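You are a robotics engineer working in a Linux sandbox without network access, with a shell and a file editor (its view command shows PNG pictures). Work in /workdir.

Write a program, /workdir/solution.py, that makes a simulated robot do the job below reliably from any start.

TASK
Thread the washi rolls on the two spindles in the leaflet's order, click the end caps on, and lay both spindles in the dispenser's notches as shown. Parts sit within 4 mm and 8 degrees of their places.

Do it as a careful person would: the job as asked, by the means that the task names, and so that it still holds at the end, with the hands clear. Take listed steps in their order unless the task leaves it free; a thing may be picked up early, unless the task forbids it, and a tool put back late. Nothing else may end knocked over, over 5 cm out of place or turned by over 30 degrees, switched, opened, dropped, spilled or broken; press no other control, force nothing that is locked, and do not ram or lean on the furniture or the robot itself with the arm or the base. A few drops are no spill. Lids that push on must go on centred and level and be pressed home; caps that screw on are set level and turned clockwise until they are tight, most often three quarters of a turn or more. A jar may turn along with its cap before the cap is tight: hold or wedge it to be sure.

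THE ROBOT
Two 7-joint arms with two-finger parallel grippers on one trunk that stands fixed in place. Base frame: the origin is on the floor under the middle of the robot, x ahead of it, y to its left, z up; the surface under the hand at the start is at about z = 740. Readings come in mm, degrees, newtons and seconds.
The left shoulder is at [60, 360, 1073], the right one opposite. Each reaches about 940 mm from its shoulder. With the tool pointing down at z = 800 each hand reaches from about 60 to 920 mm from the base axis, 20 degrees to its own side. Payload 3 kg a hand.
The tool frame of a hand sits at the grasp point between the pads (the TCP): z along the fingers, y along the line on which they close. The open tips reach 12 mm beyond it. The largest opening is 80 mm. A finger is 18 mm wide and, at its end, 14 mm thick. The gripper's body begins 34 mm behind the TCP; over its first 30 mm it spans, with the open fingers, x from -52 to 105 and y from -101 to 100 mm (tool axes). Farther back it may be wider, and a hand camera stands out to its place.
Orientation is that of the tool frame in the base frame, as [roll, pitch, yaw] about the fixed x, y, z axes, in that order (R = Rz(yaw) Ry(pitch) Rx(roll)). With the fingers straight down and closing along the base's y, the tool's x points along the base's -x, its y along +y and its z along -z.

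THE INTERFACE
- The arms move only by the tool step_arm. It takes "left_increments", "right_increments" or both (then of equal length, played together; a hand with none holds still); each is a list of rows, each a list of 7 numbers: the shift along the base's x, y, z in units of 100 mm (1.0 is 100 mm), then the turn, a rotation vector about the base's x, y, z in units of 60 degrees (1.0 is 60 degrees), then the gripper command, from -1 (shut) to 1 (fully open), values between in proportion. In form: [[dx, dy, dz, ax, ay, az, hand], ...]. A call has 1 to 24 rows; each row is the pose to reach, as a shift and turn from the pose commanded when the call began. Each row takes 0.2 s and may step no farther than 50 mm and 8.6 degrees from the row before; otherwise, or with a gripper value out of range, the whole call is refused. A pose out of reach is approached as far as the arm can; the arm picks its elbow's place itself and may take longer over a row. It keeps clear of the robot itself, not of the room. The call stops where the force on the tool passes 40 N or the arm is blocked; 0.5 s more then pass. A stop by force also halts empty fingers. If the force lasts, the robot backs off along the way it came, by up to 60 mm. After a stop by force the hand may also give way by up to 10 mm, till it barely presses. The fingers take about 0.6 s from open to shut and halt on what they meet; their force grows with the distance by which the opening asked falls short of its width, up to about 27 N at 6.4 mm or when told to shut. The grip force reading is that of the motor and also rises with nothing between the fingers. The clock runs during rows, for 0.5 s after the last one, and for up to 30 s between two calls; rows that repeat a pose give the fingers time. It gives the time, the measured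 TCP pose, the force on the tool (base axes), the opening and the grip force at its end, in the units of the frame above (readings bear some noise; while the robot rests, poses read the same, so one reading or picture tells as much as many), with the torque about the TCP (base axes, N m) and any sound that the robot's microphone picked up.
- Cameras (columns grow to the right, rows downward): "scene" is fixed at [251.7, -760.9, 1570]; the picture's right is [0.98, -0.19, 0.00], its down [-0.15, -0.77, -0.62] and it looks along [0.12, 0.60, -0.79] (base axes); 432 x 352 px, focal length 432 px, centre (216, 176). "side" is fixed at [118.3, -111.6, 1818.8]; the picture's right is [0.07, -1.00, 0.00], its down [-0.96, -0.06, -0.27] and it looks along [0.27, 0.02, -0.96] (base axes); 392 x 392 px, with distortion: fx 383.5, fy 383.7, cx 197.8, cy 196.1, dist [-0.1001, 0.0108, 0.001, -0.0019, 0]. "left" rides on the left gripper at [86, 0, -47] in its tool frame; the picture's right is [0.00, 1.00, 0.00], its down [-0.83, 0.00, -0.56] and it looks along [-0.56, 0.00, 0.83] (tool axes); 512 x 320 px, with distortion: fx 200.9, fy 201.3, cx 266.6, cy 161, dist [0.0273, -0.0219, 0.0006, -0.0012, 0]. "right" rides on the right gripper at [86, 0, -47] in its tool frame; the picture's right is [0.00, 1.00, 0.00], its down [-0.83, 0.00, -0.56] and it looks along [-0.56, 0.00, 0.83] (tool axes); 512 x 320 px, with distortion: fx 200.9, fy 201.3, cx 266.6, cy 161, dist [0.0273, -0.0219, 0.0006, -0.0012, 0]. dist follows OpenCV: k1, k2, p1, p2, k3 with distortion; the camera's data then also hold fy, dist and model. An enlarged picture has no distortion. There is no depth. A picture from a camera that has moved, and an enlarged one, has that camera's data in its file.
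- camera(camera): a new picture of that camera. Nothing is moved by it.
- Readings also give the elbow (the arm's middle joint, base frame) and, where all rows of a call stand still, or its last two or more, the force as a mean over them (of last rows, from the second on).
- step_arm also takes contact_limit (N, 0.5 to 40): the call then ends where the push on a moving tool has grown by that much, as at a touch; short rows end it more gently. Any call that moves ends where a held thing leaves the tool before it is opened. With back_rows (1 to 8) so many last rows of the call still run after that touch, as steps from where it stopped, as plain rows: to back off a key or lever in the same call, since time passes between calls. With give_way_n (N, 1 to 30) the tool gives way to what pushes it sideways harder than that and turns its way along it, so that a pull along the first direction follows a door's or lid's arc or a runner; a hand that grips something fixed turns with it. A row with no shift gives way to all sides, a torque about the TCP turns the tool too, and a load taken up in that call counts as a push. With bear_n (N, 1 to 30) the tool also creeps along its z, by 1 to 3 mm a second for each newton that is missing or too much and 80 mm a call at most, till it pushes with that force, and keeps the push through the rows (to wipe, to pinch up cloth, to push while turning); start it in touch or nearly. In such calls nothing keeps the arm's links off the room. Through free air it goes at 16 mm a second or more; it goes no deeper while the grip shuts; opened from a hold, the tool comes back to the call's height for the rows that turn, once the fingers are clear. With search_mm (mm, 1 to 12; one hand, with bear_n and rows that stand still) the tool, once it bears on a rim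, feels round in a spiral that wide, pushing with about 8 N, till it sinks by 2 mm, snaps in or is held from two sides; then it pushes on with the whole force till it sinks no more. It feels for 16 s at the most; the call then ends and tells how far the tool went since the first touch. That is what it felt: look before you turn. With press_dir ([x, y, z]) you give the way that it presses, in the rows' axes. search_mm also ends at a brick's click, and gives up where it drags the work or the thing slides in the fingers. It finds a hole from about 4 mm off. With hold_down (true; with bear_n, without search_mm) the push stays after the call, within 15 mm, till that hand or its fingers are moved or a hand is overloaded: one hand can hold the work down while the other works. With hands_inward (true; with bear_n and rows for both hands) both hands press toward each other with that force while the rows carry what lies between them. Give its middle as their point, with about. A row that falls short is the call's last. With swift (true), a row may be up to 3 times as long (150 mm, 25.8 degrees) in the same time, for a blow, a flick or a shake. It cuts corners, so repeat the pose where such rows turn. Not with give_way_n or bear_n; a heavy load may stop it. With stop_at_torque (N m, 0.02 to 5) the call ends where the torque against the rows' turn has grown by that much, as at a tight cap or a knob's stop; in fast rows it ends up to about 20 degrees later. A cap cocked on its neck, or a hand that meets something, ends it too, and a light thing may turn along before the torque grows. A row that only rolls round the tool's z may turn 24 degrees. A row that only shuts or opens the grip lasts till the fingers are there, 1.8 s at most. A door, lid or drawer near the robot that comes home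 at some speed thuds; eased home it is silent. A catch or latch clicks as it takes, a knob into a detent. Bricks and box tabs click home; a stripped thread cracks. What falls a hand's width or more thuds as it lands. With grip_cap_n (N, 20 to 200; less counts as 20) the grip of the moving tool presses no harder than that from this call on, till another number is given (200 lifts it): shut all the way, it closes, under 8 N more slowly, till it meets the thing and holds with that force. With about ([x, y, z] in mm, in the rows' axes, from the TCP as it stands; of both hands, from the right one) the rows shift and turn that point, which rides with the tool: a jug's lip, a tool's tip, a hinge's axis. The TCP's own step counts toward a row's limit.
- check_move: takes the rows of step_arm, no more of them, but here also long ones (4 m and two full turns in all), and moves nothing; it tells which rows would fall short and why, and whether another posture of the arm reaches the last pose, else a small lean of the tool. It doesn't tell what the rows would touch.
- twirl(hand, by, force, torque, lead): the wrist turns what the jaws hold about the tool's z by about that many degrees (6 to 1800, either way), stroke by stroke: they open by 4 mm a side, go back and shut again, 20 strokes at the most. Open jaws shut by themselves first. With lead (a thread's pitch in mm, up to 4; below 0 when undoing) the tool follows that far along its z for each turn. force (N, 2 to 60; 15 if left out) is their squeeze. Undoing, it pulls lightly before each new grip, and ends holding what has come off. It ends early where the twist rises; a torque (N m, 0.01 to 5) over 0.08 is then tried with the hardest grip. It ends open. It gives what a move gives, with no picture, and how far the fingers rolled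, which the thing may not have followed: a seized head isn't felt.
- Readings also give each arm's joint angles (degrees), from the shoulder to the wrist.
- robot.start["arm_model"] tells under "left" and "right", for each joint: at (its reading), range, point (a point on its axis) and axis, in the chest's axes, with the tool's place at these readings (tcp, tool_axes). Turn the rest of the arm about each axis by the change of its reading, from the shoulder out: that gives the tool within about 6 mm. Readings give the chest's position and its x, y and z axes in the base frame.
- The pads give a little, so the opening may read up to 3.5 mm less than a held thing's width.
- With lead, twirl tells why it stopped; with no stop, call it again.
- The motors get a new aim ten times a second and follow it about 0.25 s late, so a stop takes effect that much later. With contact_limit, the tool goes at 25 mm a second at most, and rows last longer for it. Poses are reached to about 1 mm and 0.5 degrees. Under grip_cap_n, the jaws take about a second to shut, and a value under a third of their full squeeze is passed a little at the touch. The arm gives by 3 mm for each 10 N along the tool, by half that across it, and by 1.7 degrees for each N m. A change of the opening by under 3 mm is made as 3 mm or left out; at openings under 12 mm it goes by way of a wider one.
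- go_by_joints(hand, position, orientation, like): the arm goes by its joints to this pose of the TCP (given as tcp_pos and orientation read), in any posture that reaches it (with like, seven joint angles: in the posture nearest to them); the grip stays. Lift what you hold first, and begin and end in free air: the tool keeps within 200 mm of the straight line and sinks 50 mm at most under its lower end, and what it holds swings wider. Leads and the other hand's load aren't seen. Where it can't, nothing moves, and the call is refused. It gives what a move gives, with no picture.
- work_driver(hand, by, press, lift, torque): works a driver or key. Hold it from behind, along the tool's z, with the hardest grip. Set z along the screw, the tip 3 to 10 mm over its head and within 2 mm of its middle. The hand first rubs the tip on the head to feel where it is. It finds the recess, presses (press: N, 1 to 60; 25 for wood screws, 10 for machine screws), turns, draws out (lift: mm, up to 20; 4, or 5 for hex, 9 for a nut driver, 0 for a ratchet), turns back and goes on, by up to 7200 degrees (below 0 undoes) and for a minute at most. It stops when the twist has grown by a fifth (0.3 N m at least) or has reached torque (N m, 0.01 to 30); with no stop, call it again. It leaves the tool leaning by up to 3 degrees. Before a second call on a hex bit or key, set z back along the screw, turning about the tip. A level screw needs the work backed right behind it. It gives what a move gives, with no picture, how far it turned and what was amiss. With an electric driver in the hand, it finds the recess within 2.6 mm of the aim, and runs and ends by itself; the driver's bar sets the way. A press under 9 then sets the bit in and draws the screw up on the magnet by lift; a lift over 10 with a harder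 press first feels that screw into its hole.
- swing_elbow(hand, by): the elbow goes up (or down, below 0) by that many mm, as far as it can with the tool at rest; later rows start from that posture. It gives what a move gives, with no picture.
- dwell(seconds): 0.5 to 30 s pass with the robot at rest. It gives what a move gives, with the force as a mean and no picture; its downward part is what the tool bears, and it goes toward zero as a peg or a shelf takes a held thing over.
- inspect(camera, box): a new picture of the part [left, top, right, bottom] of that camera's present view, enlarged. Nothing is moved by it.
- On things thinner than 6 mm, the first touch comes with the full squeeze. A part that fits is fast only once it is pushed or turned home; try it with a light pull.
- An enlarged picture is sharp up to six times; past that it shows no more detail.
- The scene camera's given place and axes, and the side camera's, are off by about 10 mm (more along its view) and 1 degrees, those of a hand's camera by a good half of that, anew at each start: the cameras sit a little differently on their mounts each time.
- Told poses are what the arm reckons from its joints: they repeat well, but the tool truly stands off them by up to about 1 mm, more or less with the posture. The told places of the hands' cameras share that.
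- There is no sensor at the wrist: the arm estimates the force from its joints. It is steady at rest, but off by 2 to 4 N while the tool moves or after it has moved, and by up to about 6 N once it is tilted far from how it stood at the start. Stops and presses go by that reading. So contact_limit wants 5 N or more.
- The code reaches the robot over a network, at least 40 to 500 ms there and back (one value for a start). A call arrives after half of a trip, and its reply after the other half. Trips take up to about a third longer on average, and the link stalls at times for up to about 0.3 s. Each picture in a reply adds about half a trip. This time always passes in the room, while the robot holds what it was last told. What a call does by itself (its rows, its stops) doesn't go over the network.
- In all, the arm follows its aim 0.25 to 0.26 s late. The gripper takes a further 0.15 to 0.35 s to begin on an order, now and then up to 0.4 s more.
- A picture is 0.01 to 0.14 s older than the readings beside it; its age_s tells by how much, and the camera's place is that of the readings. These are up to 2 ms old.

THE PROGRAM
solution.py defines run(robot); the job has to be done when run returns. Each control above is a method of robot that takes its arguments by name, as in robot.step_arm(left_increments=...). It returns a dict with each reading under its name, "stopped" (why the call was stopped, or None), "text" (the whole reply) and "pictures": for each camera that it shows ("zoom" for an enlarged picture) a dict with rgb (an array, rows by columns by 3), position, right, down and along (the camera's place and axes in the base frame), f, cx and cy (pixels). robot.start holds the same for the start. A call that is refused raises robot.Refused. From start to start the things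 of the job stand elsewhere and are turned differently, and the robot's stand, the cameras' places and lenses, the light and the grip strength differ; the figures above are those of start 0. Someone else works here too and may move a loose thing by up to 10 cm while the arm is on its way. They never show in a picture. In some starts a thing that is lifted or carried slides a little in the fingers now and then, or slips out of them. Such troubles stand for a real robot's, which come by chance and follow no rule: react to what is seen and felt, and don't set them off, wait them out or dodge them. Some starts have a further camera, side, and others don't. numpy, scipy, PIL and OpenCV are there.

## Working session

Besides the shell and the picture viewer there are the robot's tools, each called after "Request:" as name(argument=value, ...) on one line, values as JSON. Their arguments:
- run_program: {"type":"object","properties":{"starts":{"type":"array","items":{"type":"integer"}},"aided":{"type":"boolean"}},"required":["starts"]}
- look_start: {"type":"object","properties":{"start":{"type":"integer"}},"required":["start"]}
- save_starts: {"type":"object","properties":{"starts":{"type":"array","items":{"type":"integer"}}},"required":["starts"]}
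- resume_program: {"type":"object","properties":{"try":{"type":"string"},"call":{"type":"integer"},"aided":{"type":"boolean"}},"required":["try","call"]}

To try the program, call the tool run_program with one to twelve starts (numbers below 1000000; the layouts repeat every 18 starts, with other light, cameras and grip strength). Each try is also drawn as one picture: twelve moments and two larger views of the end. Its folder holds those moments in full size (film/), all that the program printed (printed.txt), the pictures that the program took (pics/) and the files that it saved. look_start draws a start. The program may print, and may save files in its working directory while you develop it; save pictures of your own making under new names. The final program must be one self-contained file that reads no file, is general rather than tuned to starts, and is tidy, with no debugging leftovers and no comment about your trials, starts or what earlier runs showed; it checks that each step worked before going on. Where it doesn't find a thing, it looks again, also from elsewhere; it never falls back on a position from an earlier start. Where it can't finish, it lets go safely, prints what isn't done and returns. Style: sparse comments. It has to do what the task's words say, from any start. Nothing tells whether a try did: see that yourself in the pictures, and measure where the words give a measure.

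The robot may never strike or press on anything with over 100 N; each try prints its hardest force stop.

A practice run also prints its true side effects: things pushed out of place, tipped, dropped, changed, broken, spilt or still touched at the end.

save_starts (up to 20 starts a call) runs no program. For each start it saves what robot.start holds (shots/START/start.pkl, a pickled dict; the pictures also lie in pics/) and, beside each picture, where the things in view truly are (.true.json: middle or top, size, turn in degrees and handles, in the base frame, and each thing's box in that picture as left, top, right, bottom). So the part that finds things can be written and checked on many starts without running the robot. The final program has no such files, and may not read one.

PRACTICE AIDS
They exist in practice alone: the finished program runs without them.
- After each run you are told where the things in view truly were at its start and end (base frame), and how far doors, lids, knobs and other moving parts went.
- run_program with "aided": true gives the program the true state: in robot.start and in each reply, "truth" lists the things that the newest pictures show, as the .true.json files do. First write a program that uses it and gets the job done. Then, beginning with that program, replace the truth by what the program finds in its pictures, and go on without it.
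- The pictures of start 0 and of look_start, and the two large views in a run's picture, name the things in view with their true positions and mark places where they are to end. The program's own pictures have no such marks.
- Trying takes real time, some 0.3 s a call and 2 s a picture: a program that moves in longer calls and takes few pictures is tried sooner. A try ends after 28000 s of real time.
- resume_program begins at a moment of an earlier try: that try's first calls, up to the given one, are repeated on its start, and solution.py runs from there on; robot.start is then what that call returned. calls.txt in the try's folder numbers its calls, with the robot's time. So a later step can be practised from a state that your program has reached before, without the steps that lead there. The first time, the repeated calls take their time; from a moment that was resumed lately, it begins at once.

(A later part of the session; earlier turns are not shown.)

```bash
cd /workdir; sed -n 525,660p runs/020_start1813/log.txt | cut -c1-260
```

```text
   #347 r t440 [405.4, -207.9, 898.6] [180, -10, -160] Fz1.1 w43.2 J[12, -6, 11, 153, 2, 42, 1]  
      fit measure_load pic154 ROLL [ 405.  -208.9  882.8] ax[ 0.1 -0.2 57.3] d[ 0.2 -0.7 -0.4] s=0.72
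      fit measure pic155 L3 [ 405.2 -208.1  748.8] ax[ 0.  -0.  57.3] d[-0.1  0.  -0.1] s=0.74
   #350 r t442 [405.5, -207.0, 885.3] [180, -10, -160] Fz1.9 w43.2 J[12, -3, 11, 153, 2, 40, 1]  
      fit measure_load pic156 ROLL [ 405.2 -207.9  870.2] ax[ 0.  -0.1 57.3] d[0.1 0.1 0.7] s=0.75
      fit measure pic157 L3 [ 405.  -207.9  748.8] ax[ 0.2 -0.  57.3] d[-0.1  0.2 -0. ] s=0.68
   #353 r t443 [405.6, -206.9, 884.5] [180, -10, -160] Fz1.9 w43.2 J[12, -3, 11, 153, 2, 40, 1]  
   #354 r t446 [405.8, -207.4, 839.2] [180, -10, -160] Fz1.4 w43.2 J[12, 4, 11, 153, 0, 32, 3]  
      fit measure_load pic158 ROLL [ 405.1 -208.2  824. ] ax[ 0.  -0.1 57.3] d[-0.4  0.1 -0.1] s=0.82
> release right
   #356 r t447 [405.7, -207.4, 839.3] [180, -10, -160] Fz1.6 w54.1 J[12, 4, 11, 153, 0, 32, 3]  
   #357 r t448 [405.4, -207.5, 858.7] [180, -10, -160] Fz-1.3 w54.1 J[12, 0, 11, 153, 1, 35, 2]  
   #358 r t450 [405.9, -206.9, 896.7] [180, -10, -160] Fz0.1 w54.1 J[12, -5, 11, 153, 2, 42, 1]  
      fit confirm pic159 ROLL [ 405.  -208.3  811.4] ax[ 0.  -0.1 57.3] d[-0.2 -0.3  0.6] s=0.81
> thread spindle black roll
> stand spindle
  < move black roll cost 2.8 left side 0 pitch 21 cpu1.4
> take black roll
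   #360 r t454 [609.9, -559.0, 1060.2] [-180, 0, 180] Fz0.1 w54.1 J[-10, 6, -10, 111, 1, 61, -20]  
   #361g r t455 [609.8, -558.8, 1060.1] [-180, 0, 180] Fz0.5 w54.1 J[-17, 6, -2, 111, 0, 61, -19]  
   #362 l t460 [318.1, -263.9, 904.0] [180, -20, 8] Fz-1.1 w57.6 J[44, 36, 31, 98, -47, 55, -71]  
   #363 l t461 [289.9, -281.1, 897.8] [180, -21, 0] Fz-0.6 w57.6 J[46, 37, 32, 98, -50, 54, -74]  
      fit measure pic161 ROLL [ 292.6 -282.5  748.3] ax[-20.3   0.1  53.6] d[ 0.2 -0.7  0.3] s=0.88
      tape  black 0.09 purple 0.83 tape[36.  37.  38.1] core[188.6 188.5 175.3] at[ 292.6 -282.5  748.3]
   #366 l t462 [290.0, -280.9, 893.5] [-180, -21, 0] Fz-0.6 w57.6 J[46, 37, 31, 98, -51, 53, -74]  
!! the left hand met something on its way down: fell short
   #367 l t464 [289.9, -280.9, 893.6] [-180, -21, 0] Fz-0.5 w67.5 J[46, 37, 31, 98, -51, 53, -74]  
   #368 l t465 [290.0, -280.8, 898.2] [-180, -21, 0] Fz-0.8 w67.5 J[46, 37, 32, 98, -50, 54, -74]  
> thread spindle black roll
> stand spindle
  < move black roll cost 2.9 left side -180 pitch -21 cpu1.4
> take black roll
   #369 l t472 [289.6, -281.7, 898.0] [-180, 18, 165] Fz-1.3 w57.6 J[42, 36, 34, 101, -49, 47, 89]  
   #370 l t473 [288.9, -282.6, 897.8] [180, 21, 180] Fz-1.7 w57.6 J[47, 37, 31, 98, -50, 53, 105]  
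      fit measure pic163 ROLL [ 292.3 -282.6  748.5] ax[-20.3   0.2  53.6] d[-0.2 -0.1  0.2] s=0.83
      tape  black 0.07 purple 0.80 tape[39.9 40.4 42.4] core[188.1 187.6 174. ] at[ 292.3 -282.6  748.5]
   #373 l t474 [288.6, -282.7, 894.1] [180, 21, 180] Fz-1.1 w57.6 J[47, 37, 31, 98, -50, 53, 105]  
!! the left hand met something on its way down: fell short
   #374 l t476 [288.6, -282.8, 894.1] [180, 21, 180] Fz-1.1 w67.5 J[47, 37, 31, 98, -50, 53, 105]  
   #375 l t476 [288.7, -282.8, 897.8] [180, 21, 180] Fz-0.8 w67.5 J[47, 37, 31, 98, -50, 53, 104]  
> thread spindle black roll
> stand spindle
  < move black roll cost 4.4 left side 32 pitch 18 cpu1.5
> take black roll
   #376 l t483 [288.2, -282.1, 906.3] [169, -18, 32] Fz0.0 w57.6 J[33, 45, 51, 97, -64, 63, -39]  
   #377s l t484 [288.4, -281.7, 906.2] [169, -18, 32] Fz0.5 w57.6 J[53, 34, 24, 99, -44, 51, -47]  
      fit measure pic165 ROLL [ 292.4 -282.3  748.8] ax[-20.3   0.2  53.6] d[0.  0.3 0.3] s=0.90
      tape  black 0.07 purple 0.80 tape[43.2 44.2 46.1] core[212.5 212.2 197.2] at[ 292.4 -282.3  748.8]
   #380 l t485 [288.1, -281.6, 903.3] [169, -18, 32] Fz0.1 w57.6 J[53, 34, 23, 99, -45, 51, -47]  
!! the left hand met something on its way down: fell short
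   #381 l t487 [288.2, -281.6, 903.3] [169, -18, 32] Fz0.1 w67.5 J[53, 34, 23, 99, -45, 51, -47]  
   #382 l t487 [288.4, -281.5, 905.5] [169, -18, 32] Fz-0.1 w67.5 J[53, 34, 24, 99, -44, 51, -47]  
> thread spindle black roll
> stand spindle
  < move black roll cost 4.5 left side 148 pitch -18 cpu1.6
> take black roll
   #383 l t494 [287.8, -282.9, 905.8] [169, 18, 148] Fz-0.4 w57.6 J[51, 35, 26, 98, -46, 52, 73]  
      fit measure pic167 ROLL [ 292.2 -282.3  748.4] ax[-20.3  -0.   53.6] d[-0.2 -0.  -0.4] s=0.82
      tape  black 0.04 purple 0.78 tape[47.2 48.2 50.2] core[213.3 210.9 196.1] at[ 292.2 -282.3  748.4]
   #386 l t495 [288.3, -283.0, 899.3] [169, 18, 148] Fz0.3 w57.6 J[51, 35, 26, 98, -46, 51, 73]  
!! the left hand met something on its way down: fell short
   #387 l t497 [288.4, -282.9, 899.2] [170, 18, 148] Fz0.3 w67.5 J[51, 35, 26, 98, -46, 51, 73]  
   #388 l t497 [288.2, -282.8, 905.3] [170, 18, 148] Fz-0.9 w67.5 J[49, 35, 28, 98, -47, 52, 73]  
> thread spindle black roll
> stand spindle
  < move black roll cost 4.8 left side -32 pitch 18 cpu1.6
> take black roll
   #389 l t504 [287.7, -283.2, 905.8] [-171, -15, -16] Fz-0.3 w57.6 J[28, 54, 61, 91, -67, 75, -87]  
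   #390 l t505 [288.0, -283.6, 905.3] [-169, -18, -32] Fz-0.4 w57.6 J[27, 52, 61, 96, -72, 70, -97]  
   #391s l t506 [287.7, -283.6, 906.0] [-169, -18, -32] Fz-0.2 w57.6 J[45, 37, 34, 97, -51, 55, -104]  
      fit measure pic169 ROLL [ 292.7 -282.4  748.4] ax[-20.3   0.1  53.6] d[ 0.5 -0.1  0. ] s=0.89
      tape  black 0.06 purple 0.81 tape[40.4 41.7 43.3] core[207.6 206.  192.2] at[ 292.7 -282.4  748.4]
   #394 l t508 [287.9, -283.7, 898.9] [-169, -18, -32] Fz-0.7 w57.6 J[45, 38, 34, 97, -52, 55, -104]  
!! the left hand met something on its way down: fell short
   #395 l t509 [287.9, -283.7, 898.9] [-169, -18, -32] Fz-0.8 w67.5 J[45, 38, 34, 97, -52, 55, -104]  
   #396 l t510 [288.0, -283.5, 905.4] [-169, -18, -32] Fz-0.9 w67.5 J[45, 37, 34, 97, -51, 55, -104]  
> thread spindle black roll
> stand spindle
  < move black roll cost 5.6 left side 62 pitch 10 cpu1.7
> take black roll
   #397 l t515 [286.9, -280.3, 911.5] [162, -10, 62] Fz-0.3 w57.6 J[53, 33, 23, 99, -43, 51, -18]  
      fit measure pic171 ROLL [ 292.4 -282.3  748.1] ax[-20.4   0.   53.5] d[-0.3  0.1 -0.3] s=0.83
      tape  black 0.07 purple 0.81 tape[38.8 39.6 41.2] core[192.7 192.3 178.1] at[ 292.4 -282.3  748.1]
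   #400 l t516 [286.2, -280.6, 906.5] [162, -10, 61] Fz0.2 w57.6 J[53, 34, 23, 99, -43, 51, -18]  
!! the left hand met something on its way down: fell short
   #401 l t517 [286.3, -280.5, 906.5] [162, -10, 61] Fz0.3 w67.5 J[53, 34, 23, 99, -43, 51, -18]  
   #402 l t518 [286.4, -280.5, 911.3] [162, -10, 61] Fz-0.1 w67.5 J[53, 33, 23, 99, -43, 51, -18]  
> thread spindle black roll
> stand spindle
  < move black roll cost 6.0 left side 109 pitch -7 cpu1.7
> take black roll
   #403 l t522 [285.4, -283.4, 912.0] [160, 6, 106] Fz-0.9 w57.6 J[48, 35, 31, 98, -48, 54, 30]  
      fit measure pic173 ROLL [ 292.4 -282.3  748.4] ax[-20.4   0.1  53.5] d[0.1 0.1 0.3] s=0.82
      tape  black 0.04 purple 0.79 tape[38.8 39.9 41.6] core[199.8 198.3 180.8] at[ 292.4 -282.3  748.4]
   #406 l t523 [285.3, -283.6, 908.4] [160, 6, 106] Fz-0.8 w57.6 J[48, 36, 30, 98, -48, 54, 30]  
!! the left hand met something on its way down: fell short
   #407 l t525 [285.3, -283.6, 908.5] [160, 6, 106] Fz-0.8 w67.5 J[48, 36, 30, 98, -48, 54, 30]  
   #408 l t525 [285.1, -283.1, 912.5] [160, 6, 106] Fz-1.4 w67.5 J[46, 36, 32, 98, -49, 54, 31]  
> thread spindle black roll
> stand spindle
  < move black roll cost 6.6 left side -161 pitch 0 cpu1.7
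> take black roll
   #409 l t531 [288.9, -282.1, 901.3] [-173, 0, -161] Fz0.3 w57.6 J[28, 43, 48, 99, -42, 48, 114]  
   #410s l t532 [289.0, -281.8, 900.9] [-173, 0, -161] Fz0.2 w57.6 J[48, 33, 24, 102, -19, 40, 100]  
      fit measure pic175 ROLL [ 292.3 -282.6  748.3] ax[-20.3   0.1  53.6] d[-0.2 -0.3 -0.1] s=0.87
      tape  black 0.07 purple 0.82 tape[33.4 34.5 34.9] core[179.9 177.8 162. ] at[ 292.3 -282.6  748.3]
   #413 l t538 [289.2, -282.1, 781.6] [-173, -1, -161] Fz1.3 w57.6 J[52, 46, 18, 99, -23, 31, 103]  
      fit measure pic176 ROLL [ 292.9 -282.2  748.1] ax[-20.2   0.1  53.6] d[ 0.6  0.3 -0.2] s=0.76
   #415 l t540 [290.4, -282.1, 759.3] [-173, 0, -161] Fz0.5 w57.6 J[53, 49, 17, 98, -24, 28, 104]  
   #416 l t542 [290.3, -282.0, 759.1] [-173, 0, -161] Fz0.5 w43.8 J[53, 49, 17, 98, -24, 28, 104]  
   #417 l t543 [290.4, -281.5, 779.5] [-173, 0, -161] Fz-0.1 w43.8 J[53, 46, 17, 99, -23, 30, 103]  
   #418 l t544 [290.3, -281.3, 902.2] [-173, 0, -161] Fz0.0 w43.8 J[49, 33, 22, 102, -17, 40, 99]  
   #419 l t547 [405.8, -209.2, 898.0] [-180, -20, 120] Fz-0.1 w43.8 J[35, 50, 34, 74, -24, 83, 11]  
   #420s l t548 [405.7, -209.3, 898.1] [-180, -20, 120] Fz-0.3 w43.8 J[45, 46, 18, 75, -12, 81, 5]  
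      fit measure_load pic177 ROLL [ 405.3 -209.2  886.6] ax[ 0.1  0.5 57.3] d[ 0.1 -1.2 -0.3] s=0.63
      fit measure pic178 L4 [ 405.5 -208.8  749. ] ax[ 0.1  0.1 57.3] d[ 0.5 -0.8  0.2] s=0.54
      fit measure pic178 L4 [ 411.6 -208.5  748.8] ax[ 0.1 -0.1 57.3] d[-0.4 -0.6  0. ] s=0.12
      fit measure pic178 L4 [ 405.4 -200.4  748.7] ax[-0.2 -0.2 57.3] d[ 0.3  0.5 -0.1] s=0.23
      fit measure pic178 L4 [ 397.1 -207.4  748.7] ax[-0.   0.2 57.3] d[-0.9  0.6 -0.1] s=0.17
      fit measure pic178 L4 [ 406.9 -214.3  748.7] ax[-0.2  0.  57.3] d[ 1.9  0.7 -0.1] s=0.27
   #423 l t550 [405.8, -209.0, 880.6] [-180, -20, 120] Fz0.0 w43.8 J[45, 47, 18, 75, -13, 79, 5]  
      fit measure_load pic179 ROLL [ 405.2 -208.9  869.7] ax[ 0.1  0.4 57.3] d[-0.2 -0.1  0.6] s=0.67
      fit measure pic180 L4 [ 405.7 -209.   749. ] ax[ 0.1  0.2 57.3] d[ 0.2 -0.2 -0. ] s=0.57
   #426 l t551 [406.4, -208.2, 880.9] [180, -20, 120] Fz0.3 w43.8 J[46, 47, 18, 75, -13, 80, 5]  
   #427 l t554 [406.3, -209.5, 840.2] [180, -20, 120] Fz3.0 w43.8 J[46, 50, 17, 75, -14, 76, 5]  
      fit measure_load pic181 ROLL [ 405.8 -209.5  829.4] ax[-0.1  0.2 57.3] d[ 0.  -0.1  0.1] s=0.74
> release left
   #429 l t556 [407.0, -208.7, 838.1] [180, -20, 120] Fz-0.7 w53.8 J[46, 50, 17, 75, -14, 76, 5]  
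   #430 l t557 [406.8, -208.8, 858.0] [180, -20, 120] Fz-0.7 w53.8 J[46, 49, 17, 75, -13, 77, 5]  
   #431 l t558 [406.4, -208.6, 897.1] [180, -20, 120] Fz0.2 w53.8 J[45, 46, 18, 75, -13, 81, 5]  
      fit confirm pic182 ROLL [ 405.4 -209.1  826.6] ax[ 0.1 -0.2 57.3] d[-0.4 -0.4  0.6] s=0.78
> cap spindle
> stand spindle
  < move cap cost 0.9 left side 169 pitch 28 cpu0.0
> take cap
   #433 l t562 [610.5, 240.9, 900.8] [-175, -28, 169] Fz1.4 w53.8 J[8, 30, 2, 98, 3, 78, 0]  
```

```bash
cd /workdir; ls runs/020_start1813 | head -20; sed -n 360,368p runs/020_start1813/calls.txt | cut -c1-400; cat dev/dbg.py; cat dev/env.py
```

```text
calls.txt
film
film.png
log.txt
pics
printed.txt
solution.py
views.pkl
360 454.1 s step_arm
361 455.2 s go_by_joints
362 460.4 s step_arm
363 461.2 s step_arm
364 461.3 s camera
365 461.6 s inspect
366 462.4 s step_arm
367 463.8 s step_arm
368 464.7 s step_arm

import pickle, traceback, sys, time as _time, builtins
np.set_printoptions(precision=1, suppress=True, linewidth=200)
LOG = []
TAG = ['']
_OUT, _SAID = [], set()
def log(*a):
    _OUT.append(' '.join(str(x) for x in a))
def print(*a):
    log('!!', *a); LOG[-1]['room'] = ROOM(); m = ' '.join(str(x).split(': stopped')[0][:70] for x in a); (m in _SAID or 'review' in m or 'left the fing' in m or 'where it was' in m or builtins.print(m)); _SAID.add(m)
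_call = Rig.call
def _logged(self, control, **a):
    r = _call(self, control, **a)
    self.n = getattr(self, 'n', 0) + 1
    if 'time_s' in r:
        h = a.get('hand') or ('left' if 'left_increments' in a else 'right')
        extra = {k: v for k, v in r.items() if not k.startswith(('left', 'right', 'chest', 'stop')) and k not in ('text', 'pictures', 'time_s', 'truth')}
        seen = self.__dict__.setdefault('seen', {})
        extra = {k: v for k, v in extra.items() if k == 'heard' or seen.get(k) != v}; seen.update(extra)
        log(f"   #{self.n}{'' if control == 'step_arm' else control[0]} {h[0]} t{r['time_s']:.0f} {r[h+'_tcp_pos']} {[round(v) for v in r[h+'_orientation']]} Fz{r[h+'_force'][2]} w{r[h+'_grip_width']} J{[int(j) for j in r[h+'_joint angles']]}", (r['stopped'] or '').replace('the force on the tool changed by as much as was asked','TOUCH').split('; the commanded')[0][:200], extra or '')
    elif control in ('camera', 'inspect'):
        h = next((x for x in self.hands if x.name == a['camera']), None)
        if h:
            LOG.append(dict(tag=TAG[0], hand=h.name, n=self.n, pose=(h.pose.p, h.pose.R), aim=(h.aim.p, h.aim.R), width=h.width, mount=(h.mount[0].p, h.mount[0].R), zoom=control == 'inspect', truth=r.get('truth'), fits=[]))
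        else:
            LOG.append(dict(tag='fixed', n=self.n, fits=[]))
    return r
Rig.call = _logged
def _name(shape):
    for k in ('ROLL', 'CAP', 'SOCKET', 'SPINDLE', 'DISPENSER', 'MAT'):
        if globals()[k] is shape: return k
    return next((f'L{n}' for n in range(7) if shape in (loaded(n), loaded(n, True))), '?')
_fit = fit
def fit(views, shape, pose, *a, **k):
    q, s = _fit(views, shape, pose, *a, **k)
    if LOG: LOG[-1]['fits'].append((_name(shape), q.p, q.R, s, pose.p, pose.R))
    if TAG[0] != 'review' or s < .4:
        log(f"      fit {TAG[0]} pic{len(LOG)-1} {_name(shape)} {q.p} ax{q.axis*57.3} d{q.p-pose.p} s={s:.2f}")
    return q, s
def _trace(cls, name, show=lambda a, r: '', tag=False, pre=True):
    f = getattr(cls, name)
    def g(self, *a, **k):
        old = TAG[0]; t = _time.process_time()
        if tag: TAG[0] = name
        if pre: log('>', name, *[x.name for x in a if hasattr(x, 'name')])
        try:
            r = f(self, *a, **k)
        finally:
            TAG[0] = old
        if (s := show(a, r)) and old != 'relay': log('  <', name, s, f'cpu{_time.process_time()-t:.1f}')
        return r
    setattr(cls, name, g)
for _n in ('thread', 'cap', 'lay', 'stand', 'take', 'set_down', 'shift', 'release', 'clear_sockets', 'clear_dispenser', 'make_room'): _trace(Job, _n)
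for _n in ('review', 'identify', 'find_wood', 'measure', 'measure_load', 'confirm', 'recover', 'check_goals'): _trace(Scout, _n, tag=True, pre=False)
_ff = find_fallen
def find_fallen(views, fields, shape, places, *sway):
    q, m = _ff(views, fields, shape, places, *sway)
    if sway: return q, m
    log(f'      fallen {_name(shape)} views{len(views)} mid{q(shape.middle)} ax{q.axis*57.3} merit {m:.2f}')
    LOG[-1].setdefault('fallen', []).append((_name(shape), q.p, q.R, m, [v.k for v in views], ROOM()))
    return q, m
_JOB = []
ROOM = lambda: dict(leaf=(_JOB[0].room.leaflet.p, _JOB[0].room.leaflet.R, _JOB[0].room.leaflet_half), mat=(_JOB[0].room.mat.p, _JOB[0].room.mat.R), parts=[(x.name, _name(x.shape), x.pose and (x.pose.p, x.pose.R), x.last) for x in _JOB[0].room.parts])
_init = Job.__init__
def _i(self, robot): _JOB[:] = [self]; _init(self, robot)
Job.__init__ = _i
_vi = View.__init__
def _v(self, *a, **k): _vi(self, *a, **k); self.k = len(LOG) - 1
View.__init__ = _v
_att = Job.attempt
def _a(self, step, *a):
    LOG[-1]['room'] = ROOM()
    return _att(self, step, *a)
Job.attempt = _a
_trace(Scout, 'calibrate', lambda a, r: f'{r[0]:.1f} {Pose().offset(a[0].mount[0])}', tag=True)
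_trace(Planner, 'relay', lambda a, r: f'{a[0].name} ' + (f'cost {r[0][0]:.1f} {r[0][1].name} spot {r[1].p} {r[1].axis}' if r[0] else 'none'), tag=True, pre=False)
_trace(Planner, 'move', lambda a, r: f'{a[0].name} cost {r[0]:.1f}' + (f' {r[1].name} side {azimuth(r[2].R[:,0]):.0f} pitch {np.degrees(np.arcsin(r[2].R[2,0])):.0f}' if r[1] else ''), pre=False)
_tm = tape_misfits
def tape_misfits(view, pose, others=()):
    m = _tm(view, pose, others); o = sorted(m, key=m.get)
    tape, core = (face_colour(view, pose, r, 15, others) for r in (19.3, 15.75))
    log(f'      tape {TAG[0]} {o[0]} {m[o[0]]:.2f} {o[1]} {m[o[1]]:.2f} tape{tape} core{core} at{pose.p}')
    return m
_lose = Part.lose
def _l(self):
    if TAG[0] == 'review': print('review lost', self.name, self.pose.p, f'pic{len(LOG)-1}')
    _lose(self)
Part.lose = _l
_run = run
def run(robot):
    t = _time.time(); c = _time.process_time()
    try:
        _run(robot)
    except Exception:
        log(traceback.format_exc()); builtins.print(traceback.format_exc()[-600:])
    pickle.dump(LOG, open('views.pkl', 'wb'))
    open('log.txt', 'w').write('\n'.join(_OUT) + '\n')
    builtins.print('wall', round(_time.time() - t), 'cpu', round(_time.process_time() - c), 'pics', len(LOG))
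import sys; sys.path.insert(0,'/workdir/dev')
from tools import *
for _f in sorted(glob.glob('/workdir/dev/p[0-9]_*.py')): exec(compile(open(_f).read(),_f,'exec'))
np.set_printoptions(precision=2,suppress=True,linewidth=170)
def shot(i): return pickle.load(open(f'/workdir/shots/{i}/start.pkl','rb'))
def truth(i):
    T={}
    for f in glob.glob(f'/workdir/shots/{i}/pics/*.true.json'):
        for t in json.load(open(f))['things']: T[(t['name'],tuple(t['centre']))]=t
    return list(T.values())
def rundir(run): return sorted(glob.glob(f'/workdir/runs/{run}*'))[0]
class Log:
    """pictures of a run as Views"""
    def __init__(s,run):
        s.dir=rundir(run); s.meta=pickle.load(open(s.dir+'/views.pkl','rb'))
        s.files=[f for f in sorted(glob.glob(s.dir+'/pics/*.png'),key=lambda f:int(os.path.basename(f).split('_')[0])) if not os.path.basename(f).startswith('000')]
    def pic(s,k):
        f=s.files[k] if isinstance(k,int) else f'{s.dir}/pics/000_{k}.png'
        c=json.load(open(f[:-4]+'.json')); c['rgb']=np.array(Image.open(f).convert('RGB')); return c
    def view(s,k,mount=None):
        m=s.meta[k]; g=gripper_boxes(m['width'])
        return View(s.pic(k),mount or [Pose(*m['mount'])],Pose(*m['pose'])(finger_corners(m['width'])))
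    def tagged(s,tag,hand=None): return [k for k,m in enumerate(s.meta) if m['tag']==tag and (hand is None or m['hand']==hand)]

def shape_of(n): return loaded(int(n[1])) if n[0]=='L' and n[1].isdigit() else globals()[n]
def show(run,ks,n=3,s=1,last=1):
    L=Log(run); ims=[]
    for k in ks:
        fits=L.meta[k]['fits']; fits=sorted(fits,key=lambda f:-f[3])[:last] if last else []
        im=draw(L.view(k),[(shape_of(f[0]),Pose(f[1],f[2])) for f in fits],s)
        cv2.putText(im,f"{k} {L.meta[k]['tag']} "+' '.join(f'{f[0]}:{f[3]:.2f}' for f in fits),(4,14),0,.5,(255,255,0),1); ims.append(im)
    sheet(ims,n)

def job_of(run,k=-1):
    """a Job with the room as logged"""
    L=Log(run); room=[m['room'] for m in L.meta if 'room' in m][k]
    class R: pass
    r=R(); r.start=shot(int(L.dir.split('start')[-1])%18); job=Job(r); job.room.mat=Pose(*room['mat'])
    if 'leaf' in room: job.room.leaflet=Pose(*room['leaf'][:2]); job.room.leaflet_half=room['leaf'][2]
    pool=list(job.room.parts); job.room.parts=[]
    for name,sh,pose,last in room['parts']:
        p=next(x for x in pool if x.name==name); pool.remove(p); job.room.parts.append(p)
        p.shape=shape_of(sh); p.count=int(sh[1]) if sh[0]=='L' else 0; p.pose=pose and Pose(*pose); p.last=last
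    return job

def plot_room(room,sc=0.9,extra=()):
    im=np.full((int(460*sc),int(1000*sc),3),60,np.uint8); inv=room.mat.inv()
    px=lambda P:(np.c_[500-inv(P)[:,1],230-inv(P)[:,0]]*sc).astype(np.int32)
    cv2.fillConvexPoly(im,px(room.mat(MAT_CORNERS)),(100,120,140))
    for p in sorted(room.parts,key=lambda p:p.pose.p[2] if p.pose else 0):
        if p.pose:
            c=tuple(int(255*v) for v in TAPES[p.name.split()[0]]) if p.shape is ROLL else (240,240,240) if p.shape is CAP else (90,50,20) if p.shape is SOCKET else (220,180,120)
            for piece in p.shape.pieces:
                h=cv2.convexHull(px(p.pose(piece))); cv2.fillConvexPoly(im,h,c); cv2.polylines(im,[h],True,(0,0,0))
    for P in extra:
        for q in px(P): cv2.circle(im,tuple(q),0,(255,0,255))
    return im
```

```bash
cd /workdir; grep -l "fell short" runs/*/log.txt | while read f; do echo $f $(grep -c "fell short" $f); done; sed -n 780,900p runs/020_start1811/log.txt | grep -v "fit " | cut -c1-220
```

```text
runs/010_start3/log.txt 1
runs/020_start1813/log.txt 7
> take spindle
   #553 l t888 [506.8, 222.8, 898.1] [180, -17, -180] Fz-1.8 w58.5 J[16, 10, -1, 131, 5, 55, 12]  
   #554 l t889 [500.1, 223.0, 896.9] [-180, -10, -180] Fz-0.7 w58.5 J[17, 6, -1, 137, 4, 45, 13]  
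   #557 l t896 [500.0, 222.8, 794.8] [180, -10, 179] Fz0.9 w58.5 J[17, 20, 0, 137, 5, 32, 11]  
   #559 l t898 [499.2, 223.2, 772.8] [180, -10, 179] Fz1.1 w58.5 J[16, 24, 0, 136, 5, 29, 11]  
   #560 l t900 [499.1, 223.4, 773.0] [180, -10, 179] Fz0.3 w43.2 J[17, 24, 0, 136, 5, 29, 11]  
   #561 l t902 [499.5, 222.9, 792.9] [180, -10, 179] Fz-2.7 w43.2 J[17, 21, 0, 137, 5, 31, 11]  
   #562 l t903 [499.2, 223.6, 908.3] [180, -10, 179] Fz-1.5 w43.2 J[17, 4, 0, 137, 3, 47, 13]  
!! DROP spindle 6
   #563 l t905 [354.6, 110.2, 908.8] [-180, -8, 178] Fz-0.9 w60.2 J[28, -7, 11, 153, 9, 40, 28]  {'heard': 'thud'}
   #564 l t907 [355.1, 110.3, 908.8] [-180, -8, 177] Fz-1.5 w60.2 J[28, -7, 11, 153, 9, 40, 28]  
!! the spindle left the fingers
   #565 l t909 [355.1, 110.3, 908.8] [-180, -8, 177] Fz-1.4 w70.4 J[28, -7, 11, 153, 9, 40, 28]  
   #566 l t910 [384.8, 110.7, 947.4] [180, -10, -164] Fz0.1 w70.4 J[25, -9, 10, 148, 12, 48, 42]  
   #568 l t914 [363.9, 94.0, 946.1] [-180, -10, 86] Fz-0.5 w70.4 J[33, -10, 10, 149, -7, 47, -45]  
   #570 l t919 [366.3, 73.6, 986.0] [180, -30, -180] Fz-0.1 w70.4 J[26, -1, 9, 131, 17, 75, 27]  
   #572 l t922 [413.8, 242.5, 985.8] [-180, -30, -135] Fz-1.4 w70.4 J[15, -12, -7, 145, 23, 67, 40]  
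   #575 l t926 [485.6, 23.0, 986.3] [180, -30, -180] Fz0.3 w70.4 J[27, 19, 5, 103, 14, 83, 28]  
      fallen L6 views3 mid[311.9  -5.3 780.2] ax[ 19.7  47.8 -24.8] merit 0.04
   #577 l t931 [558.2, 178.7, 985.9] [180, -30, 180] Fz0.1 w70.4 J[17, 19, -1, 102, 8, 87, 14]  
      fallen L6 views4 mid[305.7  -0.5 794.2] ax[ 10.9  47.2 -30.5] merit 0.05
   #581 l t936 [550.0, -24.8, 985.7] [180, -30, 125] Fz-0.4 w70.4 J[33, 38, 10, 73, -12, 98, -10]  
      fallen L6 views5 mid[299.    4.4 784.5] ax[14.9 55.3 -1.8] merit 0.05
   #583 l t941 [609.8, 397.7, 1060.6] [-180, 0, 180] Fz-1.3 w70.4 J[3, 1, -7, 118, 0, 59, -4]  
   #584 r t945 [476.8, -54.0, 992.8] [180, -30, 180] Fz-2.0 w50.0 J[16, 15, 14, 109, 12, 81, 27]  
      fallen L6 views6 mid[468.4 473.6 788.4] ax[  6.1  40.1 -40.5] merit 0.17
   #586 r t950 [609.1, -481.9, 1059.9] [180, 0, -180] Fz-2.6 w50.0 J[-7, 3, -5, 116, 0, 61, -13]  
   #587 l t954 [464.0, 454.9, 899.1] [-180, 10, -109] Fz-0.1 w70.4 J[-6, -5, -6, 156, -20, 25, 76]  
   #589 l t958 [496.1, 455.8, 900.2] [180, -20, 141] Fz0.1 w70.4 J[0, 6, -8, 137, -17, 51, -34]  
   #591 l t964 [626.5, 69.2, 984.9] [180, -30, -180] Fz0.2 w70.4 J[22, 39, 1, 71, 10, 96, 22]  
      fallen L6 views7 mid[466.2 480.4 793.4] ax[ 13.6  31.8 -45.6] merit 0.14
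   #593 l t968 [521.0, 311.8, 985.7] [-180, -30, -180] Fz-0.3 w70.4 J[10, 9, -6, 117, 3, 83, 3]  
      fallen L6 views8 mid[467.5 480.7 793.4] ax[ 12.7  29.6 -47.4] merit 0.19
   #595 l t974 [463.4, 459.7, 902.6] [180, 10, -108] Fz-1.1 w70.4 J[-4, -5, -9, 155, -21, 26, 77]  
   #597 l t979 [482.0, 451.4, 900.1] [-180, -20, 114] Fz0.0 w70.4 J[5, 1, -12, 145, -27, 43, -50]  
   #599 l t984 [610.1, 398.9, 1060.4] [-180, 0, -180] Fz-0.9 w70.4 J[6, 1, -10, 118, 0, 59, -4]  
   #600g l t986 [610.3, 399.1, 1060.3] [-180, 0, 180] Fz-0.4 w70.4 J[6, 1, -10, 118, 0, 60, -4]  
   #601 r t989 [355.3, -102.8, 992.0] [180, -30, 180] Fz-2.5 w50.0 J[16, -6, 17, 136, 18, 76, 24]  
      fallen L6 views9 mid[467.6 482.7 792.9] ax[ 12.7  30.5 -46.8] merit 0.17
   #603 r t997 [609.8, -480.2, 1060.8] [-180, 0, 180] Fz-1.6 w50.0 J[-6, 3, -5, 116, 0, 60, -12]  
   #604 l t1000 [464.8, 461.6, 902.2] [180, 10, -108] Fz-0.1 w70.4 J[-4, -5, -8, 155, -22, 26, 78]  
   #606 l t1005 [482.1, 453.0, 900.4] [-180, -20, 114] Fz-0.8 w70.4 J[4, 1, -12, 145, -27, 43, -51]  
   #608 l t1010 [610.1, 398.1, 1060.2] [180, 0, -180] Fz-1.1 w70.4 J[6, 1, -10, 118, 0, 60, -4]  
   #609 r t1013 [545.8, -16.4, 992.4] [-180, -30, -125] Fz-3.2 w50.0 J[25, 31, 16, 83, -15, 95, -10]  
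      fallen L6 views10 mid[467.9 481.  793.5] ax[ 13.   29.4 -47.5] merit 0.15
```

```bash
cd /workdir; sed -n '900,$p' runs/020_start1811/log.txt | grep -v "fit " | grep -B3 "!!" | cut -c1-260 | head -90; grep -B4 "fell short" runs/010_start3/log.txt | cut -c1-200
```

```text
      fallen L6 views19 mid[462.2 486.5 795.1] ax[ 18.8  22.8 -49.1] merit 0.11
   #654 r t1132 [477.3, -450.8, 992.2] [180, -30, 160] Fz-1.8 w50.0 J[-6, 2, -7, 124, 3, 82, 4]  
      fallen L6 views20 mid[457.8 486.3 796.2] ax[ 15.7  22.4 -50.3] merit 0.10
!! not found: spindle
--
   #729 l t1330 [520.0, 514.0, 800.1] [-180, -45, 120] Fz7.3 w14.3 J[23, 33, -30, 125, -31, 50, -39]  
   #730 l t1331 [519.2, 514.3, 817.6] [-180, -45, 120] Fz-2.5 w13.9 J[24, 30, -31, 126, -32, 51, -39]  
   #731 l t1333 [519.3, 515.0, 898.1] [-180, -45, 120] Fz-0.4 w13.9 J[26, 19, -33, 127, -35, 61, -42]  
!! the spindle is out of reach
--
   #788 l t1453 [456.9, 466.4, 901.1] [-180, 10, -107] Fz-0.4 w24.1 J[41, -10, -58, 155, -37, 29, 89]  
   #789s l t1454 [457.0, 466.4, 901.1] [-180, 10, -107] Fz-0.3 w24.1 J[41, -10, -58, 155, -37, 29, 88]  
   #791 l t1458 [464.2, 462.7, 900.6] [180, -2, -162] Fz-0.5 w24.1 J[64, -19, -82, 150, -31, 38, 26] stopped in row 9 (left hand): the arm was blocked (forearm on something outside) {'the left forearm leant on something, up to 13 N': ''}
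!! the left hand stopped on its way: stopped in row 9 (left hand): the arm was blocked (forearm on something outside); the commanded pose is now the measured one
   #792 l t1459 [464.2, 463.3, 900.2] [180, -2, -162] Fz-0.3 w34.0 J[64, -19, -83, 150, -31, 38, 26]  
   #793 l t1460 [462.9, 460.3, 902.3] [180, -2, -162] Fz-0.3 w34.0 J[63, -19, -81, 150, -31, 39, 26] stopped in row 2 (left hand): the arm was blocked (forearm on something outside) {'the left forearm leant on something, up to 30 N': ''}
!! the left hand stopped on its way: stopped in row 2 (left hand): the arm was blocked (forearm on something outside); the commanded pose is now the measured one
   #794 l t1462 [462.9, 460.8, 902.4] [180, -2, -162] Fz-0.7 w43.9 J[63, -19, -81, 150, -31, 39, 26]  {'the left forearm leant on something, up to 17 N': ''}
   #795 l t1463 [461.0, 457.2, 904.7] [180, -2, -162] Fz-1.0 w43.9 J[62, -19, -79, 150, -31, 40, 26] stopped in row 2 (left hand): the arm was blocked {'the left forearm leant on something, up to 29 N': ''}
!! the left hand stopped on its way: stopped in row 2 (left hand): the arm was blocked; the commanded pose is now the measured one
   #796 l t1465 [461.1, 458.2, 905.0] [180, -2, -162] Fz-0.7 w54.1 J[62, -19, -80, 150, -31, 40, 26]  {'the left forearm leant on something, up to 19 N': ''}
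   #797 l t1467 [459.4, 452.4, 909.3] [179, -3, -162] Fz0.5 w54.1 J[59, -18, -75, 150, -28, 41, 25] stopped in row 2 (left hand): the arm was blocked (forearm on something outside) {'the left forearm leant on something, up to 33 N': '', 'hardest press of base,
!! the left hand stopped on its way: stopped in row 2 (left hand): the arm was blocked (forearm on something outside); the commanded pose is now the measured one
   #798 l t1469 [459.5, 452.4, 909.3] [179, -3, -162] Fz0.6 w63.9 J[59, -18, -75, 150, -28, 41, 25]  
   #799 l t1470 [450.3, 434.9, 929.6] [179, -5, -162] Fz0.0 w63.9 J[53, -22, -67, 151, -29, 47, 29] stopped in row 3 (left hand): the arm was blocked (forearm on something outside) 
!! the left hand stopped on its way: stopped in row 3 (left hand): the arm was blocked (forearm on something outside); the commanded pose is now the measured one
   #800 l t1472 [449.7, 433.8, 929.9] [179, -5, -162] Fz0.1 w74.1 J[53, -22, -66, 151, -29, 47, 29]  {'the left forearm leant on something, up to 12 N': ''}
   #801 l t1474 [447.4, 430.1, 934.7] [179, -5, -162] Fz-0.8 w74.1 J[49, -21, -62, 151, -26, 47, 27] stopped in row 2 (left hand): the arm was blocked {'the left forearm leant on something, up to 49 N': '', 'hardest press of base, trunk or arm so far': '47 N'}
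!! the left hand stopped on its way: stopped in row 2 (left hand): the arm was blocked; the commanded pose is now the measured one
   #802 l t1475 [447.4, 430.0, 934.7] [179, -5, -162] Fz-0.8 w79.9 J[49, -21, -62, 151, -26, 47, 27]  
   #803 l t1478 [437.4, 413.4, 957.1] [180, -7, -161] Fz-1.0 w79.9 J[43, -24, -53, 151, -23, 53, 28] stopped in row 2 (left hand): the arm was blocked (forearm on something outside) 
!! the left hand stopped on its way: stopped in row 2 (left hand): the arm was blocked (forearm on something outside); the commanded pose is now the measured one
!! Stopped: too many tries. Not done: laying the back spindle; checking the front spindle.
   #120 l t153 [559.9, 353.7, 1060.2] [180, 0, -180] Fz-0.6 w69.9 J[18, -7, -17, 128, -2, 59, 3]  
   #121g l t154 [559.9, 353.2, 1060.6] [180, 0, 180] Fz-0.2 w69.9 J[4, -7, -3, 128, 0, 58, 1]  
   #122 r t160 [551.8, 210.9, 930.5] [180, 8, -104] Fz0.9 w80.0 J[33, 43, 20, 79, -12, 52, -21]  
   #123 r t160 [532.9, 236.4, 926.6] [180, 8, -101] Fz1.2 w80.0 J[35, 45, 20, 77, -13, 52, -21]  
!! the right hand stopped on its way: fell short
```

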